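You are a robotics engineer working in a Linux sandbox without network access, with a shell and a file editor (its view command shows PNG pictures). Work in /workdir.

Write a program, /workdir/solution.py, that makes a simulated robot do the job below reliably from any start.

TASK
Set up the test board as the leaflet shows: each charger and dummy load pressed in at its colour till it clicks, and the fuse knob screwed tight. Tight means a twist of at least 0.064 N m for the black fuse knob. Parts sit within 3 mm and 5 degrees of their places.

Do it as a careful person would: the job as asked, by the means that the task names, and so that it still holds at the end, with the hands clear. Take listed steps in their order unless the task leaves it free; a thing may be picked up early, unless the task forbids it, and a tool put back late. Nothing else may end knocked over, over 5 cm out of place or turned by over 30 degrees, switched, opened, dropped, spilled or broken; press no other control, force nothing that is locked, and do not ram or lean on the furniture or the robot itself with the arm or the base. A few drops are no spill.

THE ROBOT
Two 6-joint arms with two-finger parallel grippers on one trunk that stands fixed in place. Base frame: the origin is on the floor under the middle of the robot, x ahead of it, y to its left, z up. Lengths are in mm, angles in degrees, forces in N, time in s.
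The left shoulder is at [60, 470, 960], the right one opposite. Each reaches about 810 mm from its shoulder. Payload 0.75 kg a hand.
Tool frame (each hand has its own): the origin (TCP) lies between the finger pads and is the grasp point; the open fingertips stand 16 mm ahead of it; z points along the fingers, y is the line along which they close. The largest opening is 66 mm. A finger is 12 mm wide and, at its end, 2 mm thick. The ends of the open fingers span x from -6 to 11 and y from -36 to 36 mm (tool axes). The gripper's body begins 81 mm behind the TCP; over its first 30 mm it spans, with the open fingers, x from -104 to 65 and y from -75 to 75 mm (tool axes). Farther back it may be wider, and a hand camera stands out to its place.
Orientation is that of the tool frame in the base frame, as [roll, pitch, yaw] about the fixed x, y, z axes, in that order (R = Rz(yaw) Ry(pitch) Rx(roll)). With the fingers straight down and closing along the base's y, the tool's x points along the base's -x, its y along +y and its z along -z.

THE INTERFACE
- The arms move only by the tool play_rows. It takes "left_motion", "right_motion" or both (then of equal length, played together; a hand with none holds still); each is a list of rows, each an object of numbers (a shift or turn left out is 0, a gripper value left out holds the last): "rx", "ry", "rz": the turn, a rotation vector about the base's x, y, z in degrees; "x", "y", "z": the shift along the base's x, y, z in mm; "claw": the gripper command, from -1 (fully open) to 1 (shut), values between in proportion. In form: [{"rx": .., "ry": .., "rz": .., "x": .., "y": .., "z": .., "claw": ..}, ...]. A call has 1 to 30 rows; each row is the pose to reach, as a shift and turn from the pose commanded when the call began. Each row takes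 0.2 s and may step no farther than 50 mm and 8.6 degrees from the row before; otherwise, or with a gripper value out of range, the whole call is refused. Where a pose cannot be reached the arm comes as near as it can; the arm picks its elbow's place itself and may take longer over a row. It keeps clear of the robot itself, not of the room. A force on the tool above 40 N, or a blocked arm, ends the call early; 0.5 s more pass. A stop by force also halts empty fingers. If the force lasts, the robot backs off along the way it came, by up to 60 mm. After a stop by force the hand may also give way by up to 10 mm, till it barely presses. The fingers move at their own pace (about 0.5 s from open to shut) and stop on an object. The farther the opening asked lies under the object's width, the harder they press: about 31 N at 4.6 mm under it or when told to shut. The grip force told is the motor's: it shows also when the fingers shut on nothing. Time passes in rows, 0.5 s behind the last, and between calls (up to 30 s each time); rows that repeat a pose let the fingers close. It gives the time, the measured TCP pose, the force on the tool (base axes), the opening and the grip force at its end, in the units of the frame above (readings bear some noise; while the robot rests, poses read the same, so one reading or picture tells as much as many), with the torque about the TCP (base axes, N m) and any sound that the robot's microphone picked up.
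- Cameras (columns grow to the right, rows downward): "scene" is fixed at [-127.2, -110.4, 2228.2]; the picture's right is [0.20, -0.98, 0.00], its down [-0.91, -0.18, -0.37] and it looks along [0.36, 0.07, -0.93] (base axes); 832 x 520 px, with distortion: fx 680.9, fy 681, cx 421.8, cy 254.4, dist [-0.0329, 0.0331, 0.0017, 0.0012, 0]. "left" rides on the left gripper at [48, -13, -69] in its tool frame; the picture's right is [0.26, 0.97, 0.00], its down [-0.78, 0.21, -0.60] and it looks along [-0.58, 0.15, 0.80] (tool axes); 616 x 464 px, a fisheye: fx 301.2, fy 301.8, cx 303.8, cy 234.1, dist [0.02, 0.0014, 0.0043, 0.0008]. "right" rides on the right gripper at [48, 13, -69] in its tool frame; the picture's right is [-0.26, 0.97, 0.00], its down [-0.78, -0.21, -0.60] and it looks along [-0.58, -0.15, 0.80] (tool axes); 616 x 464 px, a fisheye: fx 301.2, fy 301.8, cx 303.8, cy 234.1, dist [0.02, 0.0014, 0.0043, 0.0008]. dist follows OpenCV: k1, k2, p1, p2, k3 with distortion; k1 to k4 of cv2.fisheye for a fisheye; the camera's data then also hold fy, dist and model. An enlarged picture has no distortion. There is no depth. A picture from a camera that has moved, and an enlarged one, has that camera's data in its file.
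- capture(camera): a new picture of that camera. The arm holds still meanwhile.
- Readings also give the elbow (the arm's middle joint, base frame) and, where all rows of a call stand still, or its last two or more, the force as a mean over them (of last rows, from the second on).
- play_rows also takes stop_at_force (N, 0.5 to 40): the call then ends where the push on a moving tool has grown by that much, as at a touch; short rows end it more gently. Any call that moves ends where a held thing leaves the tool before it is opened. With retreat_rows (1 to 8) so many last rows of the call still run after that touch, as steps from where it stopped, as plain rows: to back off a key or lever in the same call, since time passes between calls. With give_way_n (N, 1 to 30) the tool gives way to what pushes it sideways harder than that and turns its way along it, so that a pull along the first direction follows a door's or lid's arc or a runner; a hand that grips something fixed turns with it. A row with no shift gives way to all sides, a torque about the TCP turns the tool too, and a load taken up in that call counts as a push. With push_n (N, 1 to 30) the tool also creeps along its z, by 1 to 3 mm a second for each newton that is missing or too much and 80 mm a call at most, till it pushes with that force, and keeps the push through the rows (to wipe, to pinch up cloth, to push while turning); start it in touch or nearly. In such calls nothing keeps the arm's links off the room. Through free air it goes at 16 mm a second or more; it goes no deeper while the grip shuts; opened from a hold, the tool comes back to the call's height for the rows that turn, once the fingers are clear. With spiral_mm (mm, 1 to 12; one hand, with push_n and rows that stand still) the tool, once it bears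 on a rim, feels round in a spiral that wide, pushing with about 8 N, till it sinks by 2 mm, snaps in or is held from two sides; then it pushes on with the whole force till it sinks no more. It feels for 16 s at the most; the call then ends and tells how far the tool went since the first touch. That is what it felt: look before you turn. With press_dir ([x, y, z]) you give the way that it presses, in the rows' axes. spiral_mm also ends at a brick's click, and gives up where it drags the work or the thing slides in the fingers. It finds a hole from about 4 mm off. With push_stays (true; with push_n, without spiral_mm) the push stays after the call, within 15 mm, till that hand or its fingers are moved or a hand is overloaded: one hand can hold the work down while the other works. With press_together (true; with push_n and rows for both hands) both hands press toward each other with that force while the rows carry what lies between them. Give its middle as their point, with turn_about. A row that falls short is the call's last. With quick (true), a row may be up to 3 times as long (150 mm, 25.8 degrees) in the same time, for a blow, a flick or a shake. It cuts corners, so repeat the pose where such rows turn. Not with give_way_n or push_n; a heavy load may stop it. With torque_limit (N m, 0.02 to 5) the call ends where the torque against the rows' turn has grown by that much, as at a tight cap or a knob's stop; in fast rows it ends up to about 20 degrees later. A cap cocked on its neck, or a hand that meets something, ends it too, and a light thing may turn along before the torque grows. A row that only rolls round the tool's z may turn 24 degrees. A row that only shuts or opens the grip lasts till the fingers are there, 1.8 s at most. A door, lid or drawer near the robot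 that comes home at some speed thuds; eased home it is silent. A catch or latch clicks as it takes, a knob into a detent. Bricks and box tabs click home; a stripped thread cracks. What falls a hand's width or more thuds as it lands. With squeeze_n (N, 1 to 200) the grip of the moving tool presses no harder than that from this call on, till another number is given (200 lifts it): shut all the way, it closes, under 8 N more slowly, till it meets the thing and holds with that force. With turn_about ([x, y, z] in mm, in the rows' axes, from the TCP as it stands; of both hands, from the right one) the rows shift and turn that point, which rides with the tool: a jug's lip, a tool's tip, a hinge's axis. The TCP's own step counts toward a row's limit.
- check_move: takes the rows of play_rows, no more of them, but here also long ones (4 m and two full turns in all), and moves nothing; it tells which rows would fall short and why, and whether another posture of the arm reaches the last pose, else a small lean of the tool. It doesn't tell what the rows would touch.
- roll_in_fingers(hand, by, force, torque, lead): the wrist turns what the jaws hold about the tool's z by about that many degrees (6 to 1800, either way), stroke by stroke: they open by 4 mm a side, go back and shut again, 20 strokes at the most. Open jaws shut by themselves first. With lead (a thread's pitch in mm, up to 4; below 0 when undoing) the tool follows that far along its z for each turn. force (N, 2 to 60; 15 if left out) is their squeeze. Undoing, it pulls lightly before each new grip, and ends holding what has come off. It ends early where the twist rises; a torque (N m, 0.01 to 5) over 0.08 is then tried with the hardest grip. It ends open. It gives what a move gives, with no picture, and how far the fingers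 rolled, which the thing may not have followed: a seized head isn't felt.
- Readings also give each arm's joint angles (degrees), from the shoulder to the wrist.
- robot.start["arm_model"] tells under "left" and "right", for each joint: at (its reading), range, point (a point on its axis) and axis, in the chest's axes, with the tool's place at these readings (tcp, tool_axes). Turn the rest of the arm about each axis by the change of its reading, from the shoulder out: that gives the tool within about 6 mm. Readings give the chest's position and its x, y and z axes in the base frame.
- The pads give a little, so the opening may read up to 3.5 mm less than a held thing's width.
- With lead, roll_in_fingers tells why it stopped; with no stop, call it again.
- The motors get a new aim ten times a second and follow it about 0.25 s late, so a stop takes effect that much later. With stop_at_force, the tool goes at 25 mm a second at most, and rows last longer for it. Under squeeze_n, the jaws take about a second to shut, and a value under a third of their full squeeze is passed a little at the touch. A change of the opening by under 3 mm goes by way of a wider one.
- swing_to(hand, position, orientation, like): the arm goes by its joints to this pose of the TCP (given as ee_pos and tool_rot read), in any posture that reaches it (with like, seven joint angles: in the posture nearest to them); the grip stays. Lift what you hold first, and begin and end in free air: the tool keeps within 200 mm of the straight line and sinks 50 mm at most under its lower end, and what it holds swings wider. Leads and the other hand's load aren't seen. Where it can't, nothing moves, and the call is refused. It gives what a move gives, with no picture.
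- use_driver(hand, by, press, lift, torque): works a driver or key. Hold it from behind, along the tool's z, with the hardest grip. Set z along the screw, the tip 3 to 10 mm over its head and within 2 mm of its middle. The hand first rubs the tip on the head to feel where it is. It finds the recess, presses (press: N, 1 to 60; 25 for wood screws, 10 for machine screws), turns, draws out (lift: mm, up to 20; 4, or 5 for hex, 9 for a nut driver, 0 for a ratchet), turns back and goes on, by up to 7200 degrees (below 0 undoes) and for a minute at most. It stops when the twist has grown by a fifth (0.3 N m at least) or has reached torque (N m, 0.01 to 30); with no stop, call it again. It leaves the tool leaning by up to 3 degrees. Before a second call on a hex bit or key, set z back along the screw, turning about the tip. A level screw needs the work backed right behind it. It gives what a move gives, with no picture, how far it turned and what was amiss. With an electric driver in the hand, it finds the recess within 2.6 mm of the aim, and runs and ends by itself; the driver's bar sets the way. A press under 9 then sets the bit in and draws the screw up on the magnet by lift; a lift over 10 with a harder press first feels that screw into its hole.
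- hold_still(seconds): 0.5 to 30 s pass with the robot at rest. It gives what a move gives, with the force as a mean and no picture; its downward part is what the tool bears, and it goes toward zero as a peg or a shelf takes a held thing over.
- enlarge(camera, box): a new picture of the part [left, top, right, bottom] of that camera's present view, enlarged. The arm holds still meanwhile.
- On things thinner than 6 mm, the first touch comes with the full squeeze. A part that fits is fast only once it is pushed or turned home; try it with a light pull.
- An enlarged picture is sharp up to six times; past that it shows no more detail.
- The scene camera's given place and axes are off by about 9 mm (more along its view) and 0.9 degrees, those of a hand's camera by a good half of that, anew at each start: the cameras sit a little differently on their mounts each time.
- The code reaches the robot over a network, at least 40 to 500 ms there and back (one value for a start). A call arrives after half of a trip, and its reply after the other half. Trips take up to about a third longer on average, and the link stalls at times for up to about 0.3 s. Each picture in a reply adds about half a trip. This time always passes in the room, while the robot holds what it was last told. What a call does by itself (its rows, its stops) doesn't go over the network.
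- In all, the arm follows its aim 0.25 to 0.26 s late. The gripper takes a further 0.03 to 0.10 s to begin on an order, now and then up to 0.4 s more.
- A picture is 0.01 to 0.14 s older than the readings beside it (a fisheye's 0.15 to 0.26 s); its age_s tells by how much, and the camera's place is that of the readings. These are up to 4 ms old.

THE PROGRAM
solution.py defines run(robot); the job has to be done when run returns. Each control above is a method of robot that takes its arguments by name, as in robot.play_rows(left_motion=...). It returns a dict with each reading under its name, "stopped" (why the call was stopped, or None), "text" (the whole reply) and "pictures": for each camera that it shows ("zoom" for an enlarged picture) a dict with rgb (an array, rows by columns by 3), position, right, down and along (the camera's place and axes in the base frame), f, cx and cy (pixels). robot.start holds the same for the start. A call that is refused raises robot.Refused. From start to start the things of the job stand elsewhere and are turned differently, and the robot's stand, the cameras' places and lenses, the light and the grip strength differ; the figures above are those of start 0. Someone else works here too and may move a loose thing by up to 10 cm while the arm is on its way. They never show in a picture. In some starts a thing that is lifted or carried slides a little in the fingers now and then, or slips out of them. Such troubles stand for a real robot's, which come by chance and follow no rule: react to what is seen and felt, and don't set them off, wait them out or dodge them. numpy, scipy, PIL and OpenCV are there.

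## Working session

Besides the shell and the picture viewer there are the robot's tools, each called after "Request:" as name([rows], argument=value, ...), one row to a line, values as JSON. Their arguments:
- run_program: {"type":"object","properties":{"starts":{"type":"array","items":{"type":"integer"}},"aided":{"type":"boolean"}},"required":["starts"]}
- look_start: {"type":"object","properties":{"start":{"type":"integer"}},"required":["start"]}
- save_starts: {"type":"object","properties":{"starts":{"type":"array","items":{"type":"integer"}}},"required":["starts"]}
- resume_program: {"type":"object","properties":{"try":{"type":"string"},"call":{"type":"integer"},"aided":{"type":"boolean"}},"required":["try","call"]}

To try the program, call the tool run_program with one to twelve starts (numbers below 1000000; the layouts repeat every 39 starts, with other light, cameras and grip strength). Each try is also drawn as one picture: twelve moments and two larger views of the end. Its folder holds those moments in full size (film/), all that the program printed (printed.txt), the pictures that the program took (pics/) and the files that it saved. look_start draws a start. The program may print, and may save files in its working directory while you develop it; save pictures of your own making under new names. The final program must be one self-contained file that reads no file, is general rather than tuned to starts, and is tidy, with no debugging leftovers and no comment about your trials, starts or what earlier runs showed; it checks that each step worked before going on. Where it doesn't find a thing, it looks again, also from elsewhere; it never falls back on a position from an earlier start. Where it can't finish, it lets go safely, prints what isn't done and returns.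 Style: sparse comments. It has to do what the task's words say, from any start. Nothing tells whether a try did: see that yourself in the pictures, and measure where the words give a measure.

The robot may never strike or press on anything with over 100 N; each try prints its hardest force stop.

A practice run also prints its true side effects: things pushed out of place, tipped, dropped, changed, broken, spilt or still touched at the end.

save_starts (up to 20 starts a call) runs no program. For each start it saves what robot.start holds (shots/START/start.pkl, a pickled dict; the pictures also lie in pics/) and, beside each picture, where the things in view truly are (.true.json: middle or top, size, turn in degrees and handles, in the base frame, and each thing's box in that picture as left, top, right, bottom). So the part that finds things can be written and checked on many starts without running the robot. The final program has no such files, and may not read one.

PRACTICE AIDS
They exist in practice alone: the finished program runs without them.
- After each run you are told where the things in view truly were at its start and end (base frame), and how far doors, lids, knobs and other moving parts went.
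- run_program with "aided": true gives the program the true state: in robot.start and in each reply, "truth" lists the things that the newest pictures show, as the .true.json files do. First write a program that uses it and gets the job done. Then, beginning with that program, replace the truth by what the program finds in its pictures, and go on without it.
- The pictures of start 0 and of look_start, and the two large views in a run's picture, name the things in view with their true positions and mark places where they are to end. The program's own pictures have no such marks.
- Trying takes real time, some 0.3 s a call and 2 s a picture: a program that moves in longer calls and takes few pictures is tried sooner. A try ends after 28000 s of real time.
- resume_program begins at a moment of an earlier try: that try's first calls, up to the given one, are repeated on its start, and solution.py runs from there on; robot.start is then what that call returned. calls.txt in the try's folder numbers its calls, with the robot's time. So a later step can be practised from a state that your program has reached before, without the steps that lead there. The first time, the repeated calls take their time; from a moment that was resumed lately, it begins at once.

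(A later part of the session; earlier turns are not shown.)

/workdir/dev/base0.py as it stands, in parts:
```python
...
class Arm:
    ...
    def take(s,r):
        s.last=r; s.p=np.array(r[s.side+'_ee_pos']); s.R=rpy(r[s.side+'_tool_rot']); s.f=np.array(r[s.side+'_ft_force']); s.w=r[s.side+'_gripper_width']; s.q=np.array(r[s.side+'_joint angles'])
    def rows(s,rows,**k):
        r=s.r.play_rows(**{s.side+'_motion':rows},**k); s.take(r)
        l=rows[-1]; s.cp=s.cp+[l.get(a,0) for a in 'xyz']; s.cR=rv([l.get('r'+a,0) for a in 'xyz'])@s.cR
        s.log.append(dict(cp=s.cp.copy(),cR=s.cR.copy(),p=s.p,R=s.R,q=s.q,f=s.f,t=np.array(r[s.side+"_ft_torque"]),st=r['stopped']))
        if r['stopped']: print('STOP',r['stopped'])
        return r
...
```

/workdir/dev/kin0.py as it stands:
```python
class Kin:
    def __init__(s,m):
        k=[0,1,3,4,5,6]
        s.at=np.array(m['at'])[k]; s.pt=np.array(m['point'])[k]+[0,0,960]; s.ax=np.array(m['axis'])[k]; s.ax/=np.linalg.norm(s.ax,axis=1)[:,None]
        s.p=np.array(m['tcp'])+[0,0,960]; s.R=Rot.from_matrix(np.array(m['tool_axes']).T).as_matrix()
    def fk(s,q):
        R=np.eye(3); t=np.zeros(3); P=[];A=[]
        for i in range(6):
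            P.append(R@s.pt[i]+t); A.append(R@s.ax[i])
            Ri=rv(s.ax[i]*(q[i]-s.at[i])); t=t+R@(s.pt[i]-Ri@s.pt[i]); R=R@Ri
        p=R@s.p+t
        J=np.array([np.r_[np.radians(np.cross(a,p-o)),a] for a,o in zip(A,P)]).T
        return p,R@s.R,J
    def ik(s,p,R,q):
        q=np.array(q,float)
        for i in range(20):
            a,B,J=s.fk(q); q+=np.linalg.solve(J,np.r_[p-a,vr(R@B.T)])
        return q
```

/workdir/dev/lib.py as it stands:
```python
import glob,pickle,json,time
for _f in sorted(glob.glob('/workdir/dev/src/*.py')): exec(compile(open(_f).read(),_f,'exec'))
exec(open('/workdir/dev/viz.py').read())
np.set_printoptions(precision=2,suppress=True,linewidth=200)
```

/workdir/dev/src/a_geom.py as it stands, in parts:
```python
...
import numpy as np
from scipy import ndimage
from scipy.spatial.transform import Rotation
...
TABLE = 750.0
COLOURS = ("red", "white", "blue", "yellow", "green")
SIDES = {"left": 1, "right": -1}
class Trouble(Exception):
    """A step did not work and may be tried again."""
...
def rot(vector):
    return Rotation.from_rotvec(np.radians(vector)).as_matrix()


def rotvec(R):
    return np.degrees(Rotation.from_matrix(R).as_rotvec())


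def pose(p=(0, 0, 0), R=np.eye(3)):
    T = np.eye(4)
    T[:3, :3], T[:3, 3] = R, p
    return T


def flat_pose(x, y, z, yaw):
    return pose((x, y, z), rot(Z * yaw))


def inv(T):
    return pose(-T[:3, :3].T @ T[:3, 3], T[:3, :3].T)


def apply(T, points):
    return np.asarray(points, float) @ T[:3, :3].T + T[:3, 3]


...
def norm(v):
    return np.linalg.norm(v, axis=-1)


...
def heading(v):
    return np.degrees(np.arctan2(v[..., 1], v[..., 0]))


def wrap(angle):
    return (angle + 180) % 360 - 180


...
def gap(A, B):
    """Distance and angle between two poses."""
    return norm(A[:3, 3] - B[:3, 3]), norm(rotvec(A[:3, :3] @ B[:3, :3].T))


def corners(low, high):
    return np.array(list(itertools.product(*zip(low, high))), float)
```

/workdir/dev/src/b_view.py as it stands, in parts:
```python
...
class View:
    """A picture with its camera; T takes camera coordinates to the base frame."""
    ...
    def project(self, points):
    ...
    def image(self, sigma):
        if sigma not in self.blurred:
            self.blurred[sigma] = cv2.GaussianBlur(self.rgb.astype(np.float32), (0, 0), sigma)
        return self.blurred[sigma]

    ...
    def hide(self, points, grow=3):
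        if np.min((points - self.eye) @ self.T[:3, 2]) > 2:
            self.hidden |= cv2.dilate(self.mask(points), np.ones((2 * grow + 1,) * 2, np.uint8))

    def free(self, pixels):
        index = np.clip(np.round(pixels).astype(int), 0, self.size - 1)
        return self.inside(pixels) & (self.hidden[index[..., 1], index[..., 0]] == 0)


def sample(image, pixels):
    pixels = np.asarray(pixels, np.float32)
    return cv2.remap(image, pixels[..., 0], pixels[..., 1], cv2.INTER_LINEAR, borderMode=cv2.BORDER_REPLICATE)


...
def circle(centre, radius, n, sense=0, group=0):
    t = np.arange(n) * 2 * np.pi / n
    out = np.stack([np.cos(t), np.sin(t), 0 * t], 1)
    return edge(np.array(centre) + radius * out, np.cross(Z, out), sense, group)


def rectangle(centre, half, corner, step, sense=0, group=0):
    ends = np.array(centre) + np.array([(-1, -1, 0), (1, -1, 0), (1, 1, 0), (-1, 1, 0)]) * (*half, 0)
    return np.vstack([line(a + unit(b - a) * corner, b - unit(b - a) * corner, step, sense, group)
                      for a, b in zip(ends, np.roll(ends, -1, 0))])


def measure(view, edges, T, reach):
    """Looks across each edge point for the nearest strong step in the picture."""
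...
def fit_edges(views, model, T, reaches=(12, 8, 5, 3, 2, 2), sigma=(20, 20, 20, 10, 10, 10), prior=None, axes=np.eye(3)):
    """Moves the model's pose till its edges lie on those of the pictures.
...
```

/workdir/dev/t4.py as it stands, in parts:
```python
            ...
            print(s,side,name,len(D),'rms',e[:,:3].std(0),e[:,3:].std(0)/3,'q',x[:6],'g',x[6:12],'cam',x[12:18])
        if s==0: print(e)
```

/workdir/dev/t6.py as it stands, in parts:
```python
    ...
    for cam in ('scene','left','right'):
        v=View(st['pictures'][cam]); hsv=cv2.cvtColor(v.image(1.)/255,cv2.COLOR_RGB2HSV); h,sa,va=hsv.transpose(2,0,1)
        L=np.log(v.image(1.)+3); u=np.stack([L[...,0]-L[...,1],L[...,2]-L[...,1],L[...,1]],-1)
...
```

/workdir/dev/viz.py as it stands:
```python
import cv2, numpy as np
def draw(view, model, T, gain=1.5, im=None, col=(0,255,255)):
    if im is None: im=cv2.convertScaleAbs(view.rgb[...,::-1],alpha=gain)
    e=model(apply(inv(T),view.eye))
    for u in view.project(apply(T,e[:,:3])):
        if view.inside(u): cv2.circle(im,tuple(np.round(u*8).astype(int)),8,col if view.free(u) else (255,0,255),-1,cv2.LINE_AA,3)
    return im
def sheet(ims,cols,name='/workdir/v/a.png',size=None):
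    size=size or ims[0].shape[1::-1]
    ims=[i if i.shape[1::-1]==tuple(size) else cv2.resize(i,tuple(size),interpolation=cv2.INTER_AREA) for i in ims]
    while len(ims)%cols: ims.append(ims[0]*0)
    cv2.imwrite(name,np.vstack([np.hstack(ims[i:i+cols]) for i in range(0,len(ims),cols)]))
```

```bash
cd /workdir/dev; cat > t7.py <<'E'
exec(open('lib.py').read())
res=pickle.load(open('cal.pkl','rb'))
names='x0 pitch hy hs hr ppx phx phy ppy lpx lhx lhy lpy bl br bt bb rx ry rr'.split()
p0=np.array([-151,60,11,9.5,3.2,0,24,20,11,0,24.2,7.4,-25,-189,189,55,-55,151.5,11,16.])
def build(p):
    d=dict(zip(names,p)); globals().update({k+'_':v for k,v in d.items()})
    def rect(c,h,h0,*a):
        e=rectangle((0,0,0),h0,*a); e[:,:2]=e[:,:2]*np.array(h)/h0+c; return e
    E=[rect(((bl_+br_)/2,(bt_+bb_)/2),((br_-bl_)/2,(bt_-bb_)/2),(189,55),3,6,0,0),circle((rx_,ry_,0),rr_,24,-1,1)]
    for i in range(5):
        x=x0_+pitch_*i
        E+=[rect((x+ppx_,ppy_),(phx_,phy_),(24,20),6,3,1,10+i),rect((x+lpx_,lpy_),(lhx_,lhy_),(24.2,7.4),2.5,3,0,20+i),circle((x-hs_,hy_,0),hr_,10,-1,30+i),circle((x+hs_,hy_,0),hr_,10,-1,40+i)]
    E=np.vstack(E); return np.c_[E,np.arange(len(E))]
D=[]
for s in res:
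    for k,(o,B,T,n,sh,hid) in enumerate(res[s]):
        if sh>.8:
            v=View(o['pic']); v.hidden=hid; D.append([v,T,(s,o['side']),k])
cams=sorted({d[2] for d in D}); p=p0.copy(); n=len(p)
for it in range(6):
    E=build(p); dE=[(build(p+.01*a)-E)[:,:3]/.01 for a in np.eye(n)]
    N=n+3*len(cams)+6*len(D); H=np.zeros((N,N)); g=np.zeros(N); rs=[]
    for k,(v,T,c,_) in enumerate(D):
        e,tg,nr,st=measure(v,E,T,4 if it<2 else 2); P=apply(T,e[:,:3]); px=v.project(P); idx=e[:,8].astype(int)
        sl=np.stack([((v.project(P+.05*a)-px)*nr).sum(1) for a in np.eye(3)],1)/.05
        J=np.zeros((len(e),N)); J[:,:n]=np.stack([(sl*(d[idx]@T[:3,:3].T)).sum(1) for d in dE],1)
        ci=n+3*cams.index(c); J[:,ci]=((px-v.centre)*nr).sum(1)/100; J[:,ci+1:ci+3]=nr
        j=n+3*len(cams)+6*k; J[:,j:j+6]=np.c_[sl,np.radians(np.cross(P-T[:3,3],sl))]
        r=((tg-px)*nr).sum(1); w=(st>2)/(1+(r/(1 if it<3 else .5))**2)**2; H+=J.T@(J*w[:,None]); g+=J.T@(w*r); rs.append(r[st>2])
    pr=np.full(N,1e-3); pr[[0,1,2]]=1e9; pr[n:n+3*len(cams)]=1e9 if it<3 else 1e-2
    x=np.linalg.solve(H+np.diag(pr),g); p+=x[:n]
    for k,d in enumerate(D):
        j=n+3*len(cams)+6*k; d[1]=pose(d[1][:3,3]+x[j:j+3],rot(x[j+3:j+6])@d[1][:3,:3]); ci=n+3*cams.index(d[2]); d[0].f*=1+x[ci]/100; d[0].centre+=x[ci+1:ci+3]
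    r=np.concatenate(rs); print(it,'mad',np.median(abs(r)),dict(zip(names,p.round(2).tolist())) if it in(2,5) else '', x[n:n+3*len(cams)] if it>2 else '')
    if it==2:
        for v,T,c,k in D: r=res[c[0]][k]; res[c[0]][k]=(r[0],r[1],T)+r[3:]
        pickle.dump(res,open('cal2.pkl','wb'))
for c in cams:
    d=[d for d in D if d[2]==c][0]; o=res[c[0]][d[3]][0]['pic']; print(c,d[0].f/o['f'],d[0].centre-[o['cx'],o['cy']])
E
python3 t7.py; sed "s/cal.pkl/cal2.pkl/; s/if s==0: print(e)/pass/" t4.py > t4b.py; python3 t4b.py | grep -v base
```

```text
0 mad 0.30182975530625766  
1 mad 0.10336481034753935  
2 mad 0.08469227701425494 {'x0': -151.0, 'pitch': 60.0, 'hy': 11.0, 'hs': 9.49, 'hr': 3.16, 'ppx': 0.02, 'phx': 24.26, 'phy': 20.29, 'ppy': 10.89, 'lpx': 0.01, 'lhx': 24.48, 'lhy': 7.5, 'lpy': -25.12, 'bl': -190.73, 'br': 188.86, 'bt': 55.93, 'bb': -54.03, 'rx': 151.94, 'ry': 10.88, 'rr': 15.82} 
3 mad 0.08228183165192475  [-0.16 -0.11 -0.66 -0.14 -0.32 -0.34 -0.15 -0.17 -0.05 -0.06 -0.07  0.12 -0.15  0.02 -0.43 -0.1  -0.07 -0.05]
4 mad 0.07904157787563118  [-0.05 -0.04 -0.19 -0.04 -0.11 -0.1  -0.06 -0.07 -0.03 -0.02 -0.03 -0.01 -0.06  0.01 -0.16 -0.04 -0.03 -0.02]
5 mad 0.07768861204387709 {'x0': -151.0, 'pitch': 60.0, 'hy': 11.0, 'hs': 9.5, 'hr': 3.15, 'ppx': 0.01, 'phx': 24.26, 'phy': 20.3, 'ppy': 10.89, 'lpx': 0.02, 'lhx': 24.49, 'lhy': 7.5, 'lpy': -25.13, 'bl': -190.73, 'br': 188.89, 'bt': 55.97, 'bb': -54.01, 'rx': 151.96, 'ry': 10.88, 'rr': 15.81} [-0.02 -0.01 -0.06 -0.02 -0.04 -0.04 -0.03 -0.03 -0.02 -0.01 -0.01 -0.04 -0.03  0.   -0.07 -0.01 -0.01 -0.  ]
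(0, 'left') [1. 1.] [-0.16 -0.91]
(0, 'right') [1. 1.] [-0.47 -0.49]
(2, 'left') [1. 1.] [-0.28 -0.1 ]
(2, 'right') [1. 1.] [-0.11  0.07]
(12, 'left') [1. 1.] [ 0.04 -0.66]
(12, 'right') [1. 1.] [-0.11 -0.07]
0 left joints+cam 14 rms [0.22 0.21 0.27] [0.08 0.08 0.04] q [-1.14 -0.32  0.49  1.39  0.75  0.42] g [-0. -0.  0.  0.  0.  0.] cam [ 5.81  0.04  5.35 -0.48  0.16  0.01]
0 left +grav 14 rms [0.22 0.21 0.21] [0.08 0.08 0.03] q [-1.16 -0.43 -0.11  1.4   0.74  0.39] g [ 0.    0.01  0.18 -0.16 -0.14  0.  ] cam [ 5.85  0.15  5.29 -0.49  0.17  0.01]
0 right joints+cam 9 rms [0.22 0.18 0.24] [0.08 0.06 0.02] q [ 2.23  0.07 -0.2  -3.9  -2.74 -1.48] g [-0.  0.  0.  0.  0.  0.] cam [ 4.31  4.98  4.64  0.01  0.01 -0.12]
0 right +grav 9 rms [0.21 0.2  0.23] [0.07 0.06 0.02] q [ 2.24 -0.02  0.19 -3.92 -2.74 -1.48] g [ 0.    0.01 -0.12 -0.25  0.08 -0.  ] cam [ 4.28  5.08  4.5   0.02 -0.   -0.13]
2 left joints+cam 14 rms [0.31 0.27 0.26] [0.07 0.1  0.06] q [-0.23  0.08 -0.3   2.4  -1.29  1.58] g [-0. -0. -0.  0. -0.  0.] cam [-4.46  4.09 -6.94 -0.28 -0.51 -0.35]
2 left +grav 14 rms [0.3  0.27 0.24] [0.07 0.09 0.07] q [-0.22  0.35 -0.82  2.4  -1.27  1.57] g [ 0.   -0.03  0.13 -0.16 -0.25 -0.  ] cam [-4.45  4.23 -7.04 -0.28 -0.5  -0.35]
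2 right joints+cam 14 rms [0.18 0.15 0.17] [0.05 0.06 0.03] q [ 0.87  0.06 -0.07 -2.6  -0.74  1.19] g [ 0. -0.  0. -0.  0.  0.] cam [-4.05 -1.34 -2.87 -0.28  0.39  0.4 ]
2 right +grav 14 rms [0.18 0.16 0.17] [0.05 0.06 0.03] q [ 0.87  0.02  0.16 -2.6  -0.74  1.19] g [ 0.    0.01 -0.07 -0.04  0.05  0.  ] cam [-4.05 -1.31 -2.92 -0.28  0.39  0.4 ]
12 left joints+cam 12 rms [0.23 0.35 0.19] [0.13 0.05 0.05] q [ 0.44  0.1   0.   -0.02 -1.69  1.34] g [-0. -0.  0.  0. -0. -0.] cam [ 0.   -1.58  4.94 -0.65  0.16  0.07]
12 left +grav 12 rms [0.24 0.35 0.18] [0.11 0.05 0.05] q [ 0.45  0.09  0.14 -0.05 -1.69  1.34] g [-0.    0.01 -0.04 -0.35 -0.13  0.  ] cam [ 0.   -1.46  4.75 -0.64  0.16  0.07]
12 right joints+cam 12 rms [0.21 0.21 0.38] [0.08 0.05 0.07] q [-0.19 -0.05 -0.3   1.34 -0.7   4.89] g [ 0. -0. -0.  0. -0.  0.] cam [-0.14 -1.69  5.86  0.15 -0.41 -0.15]
12 right +grav 12 rms [0.21 0.22 0.35] [0.08 0.05 0.07] q [-0.19  0.46 -0.6   1.36 -0.69  4.86] g [-0.   -0.05  0.06 -0.08  0.03  0.  ] cam [-0.13 -1.61  5.79  0.15 -0.41 -0.15]
```

```bash
cd /workdir/dev
cat > src/c_arm.py <<'E'

# ---------------------------------------------------------------- arms

UPPER, FORE, HAND = np.array([60.0, 0, 300]), 300.0, 199.7
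JOINT_LOW = np.array([-170, -95, 24, -160, 14, -168.0])
JOINT_HIGH = np.array([170, 66, 165, 160, 118, 168.0])
FRICTION = np.array([0.28, 0.62, 0.48, 0.22, 0.2, 0.25])    # lag of a moving joint, degrees
STIFFNESS = np.array([80, 200, 200, 60, 80, 17.0])          # N m per radian
OPEN = 66.0


def shoulder(side):
    return np.array([60.0, 470 * SIDES[side], 959.9])


def spin(axis, angle):
    """Rotation matrices about y (axis 1) or z (axis 2) for any array of angles."""
    angle = np.radians(angle)
    i, j = (2, 0) if axis == 1 else (0, 1)
    R = np.zeros(np.shape(angle) + (3, 3))
    R[..., axis, axis] = 1
    R[..., i, i] = R[..., j, j] = np.cos(angle)
    R[..., j, i], R[..., i, j] = np.sin(angle), -np.sin(angle)
    return R


def chain(side, q):
    """Elbow, wrist and tool pose for joint angles (last axis)."""
    q = np.moveaxis(np.asarray(q, float), -1, 0)
    waist = spin(2, q[0])
    elbow = shoulder(side) + waist @ spin(1, q[1]) @ UPPER
    fore = waist @ spin(1, q[1] + q[2])
    wrist = elbow + FORE * fore[..., 2]
    T = np.zeros(q.shape[1:] + (4, 4))
    T[..., :3, :3] = fore @ spin(2, q[3]) @ spin(1, q[4]) @ spin(2, q[5])
    T[..., :3, 3], T[..., 3, 3] = wrist + HAND * T[..., :3, 2], 1
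    return elbow, wrist, T


def forward(side, q):
    return chain(side, q)[2]


def inverse(side, T):
    """Joint angles (elbow up, wrist bent forward) for tool poses; a stretched elbow where out of reach."""
    w = T[..., :3, 3] - HAND * T[..., :3, 2] - shoulder(side)
    a, d, lean = norm(UPPER), norm(w), np.degrees(np.arctan2(UPPER[0], UPPER[2]))
    bend = np.arccos(np.clip((d ** 2 - a ** 2 - FORE ** 2) / (2 * a * FORE), -1, 1))
    upper = np.arctan2(norm(w[..., :2]), w[..., 2]) - np.arctan2(FORE * np.sin(bend), a + FORE * np.cos(bend))
    q = [heading(w), np.degrees(upper) - lean, np.degrees(bend) + lean]
    M = np.swapaxes(spin(2, q[0]) @ spin(1, q[1] + q[2]), -1, -2) @ T[..., :3, :3]
    q += [heading(M[..., :, 2]), np.degrees(np.arccos(np.clip(M[..., 2, 2], -1, 1))),
          np.degrees(np.arctan2(M[..., 2, 1], -M[..., 2, 0]))]
    return np.stack(q, -1)


def jacobian(side, q, point):
    """Millimetres of a point that rides on the tool, and degrees of turn, per degree of each joint."""
    T = forward(side, q)
    moves = forward(side, q + 1e-3 * np.eye(6)) @ inv(T)
    return np.array([np.r_[apply(M, point) - point, rotvec(M[:3, :3])] for M in moves]).T / 1e-3


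def tool_axes(yaw, tilt=0.0, roll=0.0):
    """Fingers down, leaning by tilt toward the heading yaw, then rolled about their own axis."""
    return spin(2, yaw) @ spin(1, 180 - np.asarray(tilt, float)) @ spin(2, roll)


class Arm:
    """One arm, with what has been learned about its joint offsets, camera mount and friction."""

    def __init__(self, robot, side):
        self.robot, self.side = robot, side
        self.offset, self.mount = np.zeros(6), np.eye(4)
        self.lag = np.zeros(6)
        self.sounds = []
        self.read(robot.start)
        self.command = self.q.copy()
        self.lens = robot.start["pictures"][side]
        self.camera_place = inv(forward(side, self.q)) @ View(self.lens).T

    def read(self, reply):
        R = Rotation.from_euler("xyz", reply[self.side + "_tool_rot"], degrees=True).as_matrix()
        self.q = inverse(self.side, pose(reply[self.side + "_ee_pos"], R))
        self.force = np.array(reply[self.side + "_ft_force"])
        self.torque = np.array(reply[self.side + "_ft_torque"])
        self.width = reply[self.side + "_gripper_width"]
        self.reply = reply
        self.sounds += [row for row in reply["text"].lower().splitlines() if "sound" in row or "heard" in row]

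    @property
    def tool(self):
        return forward(self.side, self.q + self.offset)

    @property
    def camera(self):
        return self.camera_place @ self.mount

    def joints(self, T):
        return inverse(self.side, T) - self.offset

    def reaches(self, T, margin=0.0):
        q = self.joints(T)
        return np.all((q > JOINT_LOW + margin) & (q < JOINT_HIGH - margin), axis=-1)

    def play(self, commands, width=None, **options):
        """Plays joint commands as rows; returns why the robot stopped, if it did."""
        path = [self.command]
        for q in commands:
            distance, angle = gap(forward(self.side, path[-1]), forward(self.side, q))
            n = int(max(distance / 42, angle / 7, np.abs(q - path[-1]).max() / 9)) + 1
            path += list(np.linspace(path[-1], q, n + 1)[1:])
        for k in range(1, len(path), 30):
            start, rows = forward(self.side, self.command), []
            for T in forward(self.side, np.array(path[k:k + 30])):
                values = np.r_[T[:3, 3] - start[:3, 3], rotvec(T[:3, :3] @ start[:3, :3].T)]
                rows.append(dict(zip(("x", "y", "z", "rx", "ry", "rz"), values.round(3).tolist())))
                if width is not None:
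                    rows[-1]["claw"] = float(np.clip(1 - 2 * width / OPEN, -1, 1))
            self.read(self.robot.play_rows(**{self.side + "_motion": rows}, **options))
            self.command = path[k:k + 30][-1]
            if self.reply["stopped"]:
                self.forget_command()
                return self.reply["stopped"]
        return None

    def forget_command(self):
        self.command, self.lag = self.q.copy(), np.zeros(6)

    def follow(self, path, learn=True, width=None, **options):
        """Moves along joint positions, leading each joint by its friction."""
        commands, last, way = [], self.q, np.zeros(6)
        for q in path:
            now = np.sign(q - last) * (np.abs(q - last) > 0.02)
            way = np.where(now == 0, way, now)
            commands.append(q + self.lag + FRICTION * way)
            last = q
        stopped = self.play(commands + commands[-1:], width, **options)
        if learn and not stopped:
            self.lag = np.where(way == 0, self.lag, self.command - self.q - FRICTION * way)
        return stopped

    def straight(self, T, step=20.0, start=None):
        """Joint positions along the straight line to a pose."""
        start = self.tool if start is None else start
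        distance, angle = gap(start, T)
        turn = rotvec(T[:3, :3] @ start[:3, :3].T)
        parts = np.linspace(0, 1, int(max(distance / step, angle / (0.3 * step))) + 2)[1:]
        return self.joints(np.array([pose(start[:3, 3] + t * (T[:3, 3] - start[:3, 3]), rot(t * turn) @ start[:3, :3])
                                     for t in parts]))

    def move(self, T, step=20.0, **options):
        path = self.straight(T, step)
        if np.abs(np.diff(np.vstack([self.q, path]), axis=0)).max() > 40 or path[:, 2].min() < 13:
            raise Trouble("the arm cannot follow that line")
        if self.follow(path, **options):
            raise Trouble("the arm was stopped: " + self.reply["stopped"])

    def settle(self, T, point=None, within=(0.8, 0.8, 0.8), angle=0.8, tries=8):
        """Corrects in small steps till the tool's point is where the pose puts it, using few joints for each step."""
        point = np.zeros(3) if point is None else point
        scale = np.r_[within, [angle] * 3]
        for attempt in range(tries + 1):
            now = self.tool
            miss = np.r_[apply(T, point) - apply(now, point), rotvec(T[:3, :3] @ now[:3, :3].T)] / scale
            if max(norm(miss[:2]), abs(miss[2]), norm(miss[3:])) < 1:
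                return True
            if attempt == tries:
                return False
            J = jacobian(self.side, self.q + self.offset, apply(now, point)) / scale[:, None]
            options = []
            for used in itertools.product((0, 1), repeat=6):
                step = np.linalg.lstsq(J * used, miss, rcond=None)[0]
                options.append((norm(miss - J @ step) ** 2 + 0.07 ** 2 * ((J * used) ** 2).sum(), step))
            if self.follow([self.q + min(options, key=lambda option: option[0])[1]]):
                raise Trouble("the arm was stopped: " + self.reply["stopped"])

    def grip(self, width, **options):
        self.play([self.command] * 4, width, **options)

    def view(self, T=None):
        """The whole view that the camera would have at a tool pose, without a new picture."""
        return View(self.lens, (self.tool if T is None else T) @ self.camera)

    def look(self, points, least=70):
        """An enlarged picture around the points."""
        whole = self.view()
        picture = self.robot.enlarge(camera=self.side, box=zoom_box(whole, points, least, 215))["pictures"]["zoom"]
        view = View(picture)
        view.q, view.told = self.q, inv(forward(self.side, self.q)) @ view.T
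        view.T = self.tool @ view.told @ self.mount
        for finger in finger_hulls(self.width):
            view.hide(apply(self.tool, finger), 6)
        return view

    def calibrate(self, sightings, board, certainty):
        """Fits joint offsets and camera mount to sightings (q, told camera place, board in the camera).

        Returns the board's place (x, y, yaw), of which the given one is known to the certainty."""
        def misses(x):
            mount, B = pose(x[6:9], rot(x[9:12])), board_pose(board + x[12:])
            out = [x / np.r_[2, 0.5, 0.5, 3, 3, 3, 5, 5, 5, 0.4, 0.4, 0.4, certainty]]
            for q, told, seen in sightings:
                found = forward(self.side, q + x[:6]) @ told @ mount @ seen
                near = apply(inv(seen), (0, 0, 150)) * (1, 1, 0)
                out.append(np.r_[(apply(found, near) - apply(B, near)) / 0.25, rotvec(found[:3, :3] @ B[:3, :3].T) / 0.1])
            return np.concatenate(out)
        x = least_squares(misses, np.zeros(15), loss="soft_l1", f_scale=2.0).x
        self.offset, self.mount = x[:6], pose(x[6:9], rot(x[9:12]))
        return board + x[12:]


def zoom_box(view, points, least, radius=None):
    """A square box of the picture around the points."""
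    pixels = view.project(points)
    low, high = np.zeros(2), view.size.astype(float)
    if radius:
        low, high = view.centre - radius, view.centre + radius
    pixels = np.clip(pixels, low, high)
    half = min(max(np.ptp(pixels, axis=0).max(), least) / 2, (high - low).min() / 2)
    middle = np.clip((pixels.min(0) + pixels.max(0)) / 2, low + half, high - half)
    return [int(v) for v in np.r_[np.ceil(middle - half), middle + half]]


def finger_hulls(width):
    """Convex pieces of the two fingers in the tool's frame."""
    sections = [(16, -6, 6.5, 2.5), (-22, -13, 22, 17), (-50, -18, 34, 24)]
    return [np.array([(x, sign * (width / 2 + y), z) for z, back, front, thick in pair for x in (back, front) for y in (0, thick)])
            for sign in (-1, 1) for pair in zip(sections, sections[1:])]

E
sed -i 's/^from scipy import ndimage/from scipy import ndimage\nfrom scipy.optimize import least_squares/' src/a_geom.py
cat > src/d_board.py <<'E'

# ---------------------------------------------------------------- colours

def colour_maps(rgb):
    """Masks of the materials on the bench, judged against the colour of the bench's own wood."""
    logs = np.log(rgb + 3.0)
    warm, cool, light = logs[..., 0] - logs[..., 1], logs[..., 2] - logs[..., 1], logs[..., 1]
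    wood = (warm > 0.18) & (warm < 0.55) & (cool < -0.75) & (light > 3.3)
    wood_warm, wood_light = (np.median(a[wood]) if wood.sum() > 1500 else usual for a, usual in ((warm, 0.3), (light, 4.4)))
    warm, light = warm - wood_warm, light - wood_light
    grey = (warm > -0.8) & (warm < -0.3) & (cool > -0.08) & (cool < 0.45)
    return {"red": (warm > 0.45) & (cool > -0.45),
            "green": (warm < -0.85) & (cool < -0.15),
            "blue": (warm < -0.55) & (cool > 0.55),
            "yellow": (warm < -0.14) & (warm > -0.5) & (cool < -0.6),
            "white": grey & (light > 0.15),
            "grey": grey & (light > -0.85) & (light <= 0.15),
            "black": (light < -0.7) & (warm < -0.15) & (warm > -0.8) & (cool > -0.25) & (cool < 0.5),
            "bench": (warm >= -0.14) & (warm < 0.3) & (cool < -0.62),
            "block": (warm > -0.34) & (warm < 0.0) & (cool > -0.5) & (cool < -0.03) & (light > -0.7)}


class Plan:
    """A view laid flat on a level, as a grid over the base frame's x (rows) and y (columns)."""

    def __init__(self, view, z, low, high, cell):
        self.low, self.cell = np.array(low, float), cell
        x, y = np.meshgrid(*(np.arange(a, b, cell) for a, b in zip(low, high)), indexing="ij")
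        self.points = np.stack([x, y, 0 * x + z], -1)
        pixels = view.project(self.points)
        self.seen = view.free(pixels) & ((self.points - view.eye) @ view.T[:3, 2] > 10)
        self.rgb = sample(view.image(0.6), pixels)
        self.maps = {name: m & self.seen for name, m in colour_maps(self.rgb).items()}

    def matches(self, paint, radius, yaws, keep):
        """The best places (x, y, yaw) for a flat pattern; paint(x, y) gives each material's weights."""
        n = int(radius / self.cell)
        x, y = np.meshgrid(*[np.arange(-n, n + 1) * self.cell] * 2, indexing="ij")
        scores = []
        for c, s in zip(np.cos(np.radians(yaws)), np.sin(np.radians(yaws))):
            pattern = paint(c * x + s * y, c * y - s * x)
            scores.append(sum(cv2.filter2D(self.maps[name].astype(np.float32), -1, weights.astype(np.float32),
                                           borderType=cv2.BORDER_CONSTANT) for name, weights in pattern.items()))
        scores, found = np.array(scores), []
        for _ in range(keep):
            k, i, j = np.unravel_index(scores.argmax(), scores.shape)
            found.append((np.r_[self.points[i, j, :2], yaws[k]], scores[k, i, j]))
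            m = int(25 / self.cell)
            scores[np.abs(wrap(yaws - yaws[k])) < 15, max(i - m, 0):i + m, max(j - m, 0):j + m] = -1
        return found


# ---------------------------------------------------------------- the board

BOARD_HALF, BOARD_TOP = np.array([189.8, 55.0]), TABLE + 45
SOCKETS = {colour: np.array([-150.0 + 60 * i, 10, 0]) for i, colour in enumerate(COLOURS)}
FUSE = np.array([153.0, 10, 0])
BOARD_BOX = corners((*-BOARD_HALF, -45), (*BOARD_HALF, 0))
BOARD_EDGES = np.vstack(
    [rectangle((0, 0, 0), BOARD_HALF, 3, 6), circle(FUSE - 0.1, 15.8, 30, -1) * (1, 1, 0, 1, 1, 1, 1, 1)]
    + [part for s in SOCKETS.values() for part in (
        rectangle(s - 0.11 * Y, (24.26, 20.3), 6, 3, 1), rectangle(s - 36.13 * Y, (24.49, 7.5), 2.5, 3),
        circle(s - 9.5 * X, 3.15, 10, -1), circle(s + 9.5 * X, 3.15, 10, -1))])


def board_pose(place):
    return flat_pose(place[0], place[1], BOARD_TOP, place[2])


def place_of(T):
    return np.r_[T[:2, 3], heading(T[:3, 0])]


def paint_board(x, y):
    pattern = {c: (np.abs(x - s[0]) < 24) & (np.abs(y + 26) < 7.5) for c, s in SOCKETS.items()}
    pattern["white"] = pattern["white"] | np.any([(np.abs(x - s[0]) < 24) & (np.abs(y - 10) < 20) for s in SOCKETS.values()], 0)
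    pattern["grey"] = (np.abs(x) < BOARD_HALF[0]) & (np.abs(y) < BOARD_HALF[1]) & ~np.any(list(pattern.values()), 0)
    return {name: m / m.sum() * (0.25 if name in ("white", "grey") else 0.125) for name, m in pattern.items()}


def fit_board(view, T, rough=False, **options):
    reaches = (30, 20, 12, 8, 5, 3, 2, 2) if rough else (8, 5, 3, 2, 2)
    return fit_edges([view], lambda eye: BOARD_EDGES, T, reaches, **options)


def search_board(view, near=None, **options):
    """The best fit of the board anywhere on the bench, or around a place where it should be."""
    if near is None:
        plan, yaws = Plan(view, BOARD_TOP, (100, -500), (950, 600), 4.0), np.arange(0, 360, 4.0)
    else:
        plan, yaws = Plan(view, BOARD_TOP, near[:2] - 320, near[:2] + 320, 4.0), near[2] + np.arange(-42, 43, 3.0)
    fits = [fit_board(view, board_pose(place), True, **options) for place, _ in plan.matches(paint_board, 200, yaws, 3)]
    return max(fits, key=lambda fit: fit.count * fit.share)

E
cat > t8.py <<'E'
exec(open('lib.py').read())
# FK check
for s in (0,1,5):
    st=pickle.load(open(f'../shots/{s}/start.pkl','rb'))
    for side in SIDES:
        m=st['arm_model'][side]; sg=-SIDES[side]; q=np.array(m['at'])[[0,1,3,4,5,6]]*[sg,1,1,sg,1,sg]
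        T=forward(side,q); print(T[:3,3]-m['tcp']-[0,0,959.9], abs(T[:3,:3].T-m['tool_axes']).max().round(4), inverse(side,T)-q)
res=pickle.load(open('cal2.pkl','rb'))
for s in res:
    st=pickle.load(open(f'../shots/{s}/start.pkl','rb'))
    class Rb: start=st
    for side in SIDES:
        a=Arm(Rb,side); S=[]; t=time.time(); sh=[]
        for o,B,T,n,_,_ in res[s]:
            if o['side']!=side: continue
            v=View(o['pic']); Tt=pose(o['p'],o['R'])
            for h in finger_hulls(66): v.hide(apply(Tt,h),6)
            f=search_board(v,place_of(B)+[20,-15,1],sigma=(30,30,15,5,5,5)); sh.append(f.share)
            if f.share>.75: S.append((inverse(side,Tt),inv(Tt)@v.T,inv(v.T)@f.T))
        print(s,side,np.array(sh),'%.1fs'%(time.time()-t))
        for n in (3,5,14):
            t=time.time(); b=a.calibrate(S[:n],place_of(B)+[20,-15,1],(25,25,1.5)); print('   ',n,b-place_of(B),a.offset,a.mount[:3,3],'%.1fs'%(time.time()-t))
E
python3 t8.py
```

```text
[ 0.31 -0.08  0.13] 0.001 [-0. -0. -0. -0.  0. -0.]
[ 0.4 -0.1  0.1] 0.0007 [-0.  0.  0. -0. -0. -0.]
[ 0.32 -0.33 -0.07] 0.0009 [ 0.  0. -0. -0.  0. -0.]
[ 0.23  0.37 -0.11] 0.0008 [-0.  0.  0. -0. -0.  0.]
[ 0.31 -0.25  0.02] 0.0008 [ 0.  0. -0. -0.  0.  0.]
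[ 0.08  0.42 -0.06] 0.0008 [ 0.  0. -0. -0.  0.  0.]
0 left [1.   1.   1.   1.   0.99 1.   1.   1.   0.99 1.   1.   1.   1.   1.  ] 14.0s
    3 [-1.14  2.64  0.52] [ 1.03 -0.32  0.35 -1.4   0.64 -0.57] [ 5.87 -0.56  5.69] 0.5s
    5 [-1.64  3.29  0.5 ] [ 1.06 -0.41  0.56 -1.39  0.61 -0.5 ] [ 5.83 -0.11  5.66] 0.8s
    14 [-1.66  3.38  0.48] [ 1.08 -0.34  0.48 -1.39  0.73 -0.45] [ 5.84 -0.17  5.5 ] 2.2s
0 right [1.   0.99 1.   0.98 0.96 0.92 0.91 0.98 0.88 0.86 1.   1.   0.98 0.91] 16.0s
    3 [12.35 -3.79 -0.27] [ 1.21 -0.11  0.02 -4.08 -2.8  -1.8 ] [4.08 5.08 5.38] 0.6s
    5 [12.33 -4.16 -0.24] [ 1.16 -0.21  0.22 -4.01 -2.9  -1.89] [4.1  5.01 5.35] 0.9s
    14 [11.77 -3.37 -0.35] [ 1.22 -0.03 -0.08 -3.94 -2.72 -1.72] [4.38 4.93 4.96] 2.0s
2 left [1.   1.   1.   0.99 0.98 1.   1.   1.   1.   1.   0.98 0.96 0.98 0.98] 15.8s
    3 [ 5.59 -2.06  0.62] [ 0.87 -0.18 -0.28 -2.43 -1.27 -1.55] [-5.07  1.99 -5.12] 0.6s
    5 [ 5.59 -1.9   0.66] [ 0.81 -0.03 -0.31 -2.43 -1.28 -1.63] [-4.74  3.03 -5.99] 0.8s
    14 [ 5.63 -1.01  0.61] [ 0.79 -0.05 -0.23 -2.31 -1.31 -1.67] [-4.16  3.66 -6.3 ] 1.9s
2 right [1. 1. 1. 1. 1. 1. 1. 1. 1. 1. 1. 1. 1. 1.] 13.8s
    3 [ 8.83 -6.19  0.37] [ 0.15 -0.15  0.14 -2.73 -0.82  0.55] [-4.45 -1.76 -2.02] 0.6s
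    5 [ 7.97 -5.02  0.23] [ 0.28  0.05 -0.05 -2.7  -0.79  0.83] [-4.21 -1.21 -2.82] 0.8s
    14 [ 6.82 -4.74  0.1 ] [ 0.4   0.02  0.05 -2.64 -0.81  1.05] [-4.11 -1.28 -2.99] 2.2s
12 left [1.   1.   1.   1.   0.99 1.   0.99 1.   0.99 0.99 1.   1.   1.   0.99] 16.4s
    3 [9.47 2.21 0.56] [ 0.48  0.23 -0.31 -0.14 -1.51 -1.45] [-0.53 -2.45  4.75] 0.6s
    5 [9.89 3.96 0.44] [ 0.62  0.07 -0.   -0.13 -1.56 -1.18] [-0.19 -2.16  4.79] 0.7s
    14 [10.58  4.09  0.49] [ 0.6  -0.07  0.14 -0.   -1.74 -1.3 ] [ 0.12 -2.03  5.62] 1.6s
12 right [0.99 0.99 1.   1.   1.   1.   0.99 0.99 1.   0.99 0.99 1.   1.   1.  ] 15.5s
    3 [1.34 1.83 0.04] [-0.16 -0.02 -0.3   1.28 -0.59  5.01] [-0.65 -0.67  6.04] 0.5s
    5 [1.32 2.73 0.01] [-0.16  0.02 -0.37  1.3  -0.66  5.  ] [-0.18 -1.08  6.16] 0.7s
    14 [1.04 2.3  0.03] [-0.17 -0.05 -0.35  1.25 -0.6   5.04] [-0.28 -1.79  6.08] 1.5s
```

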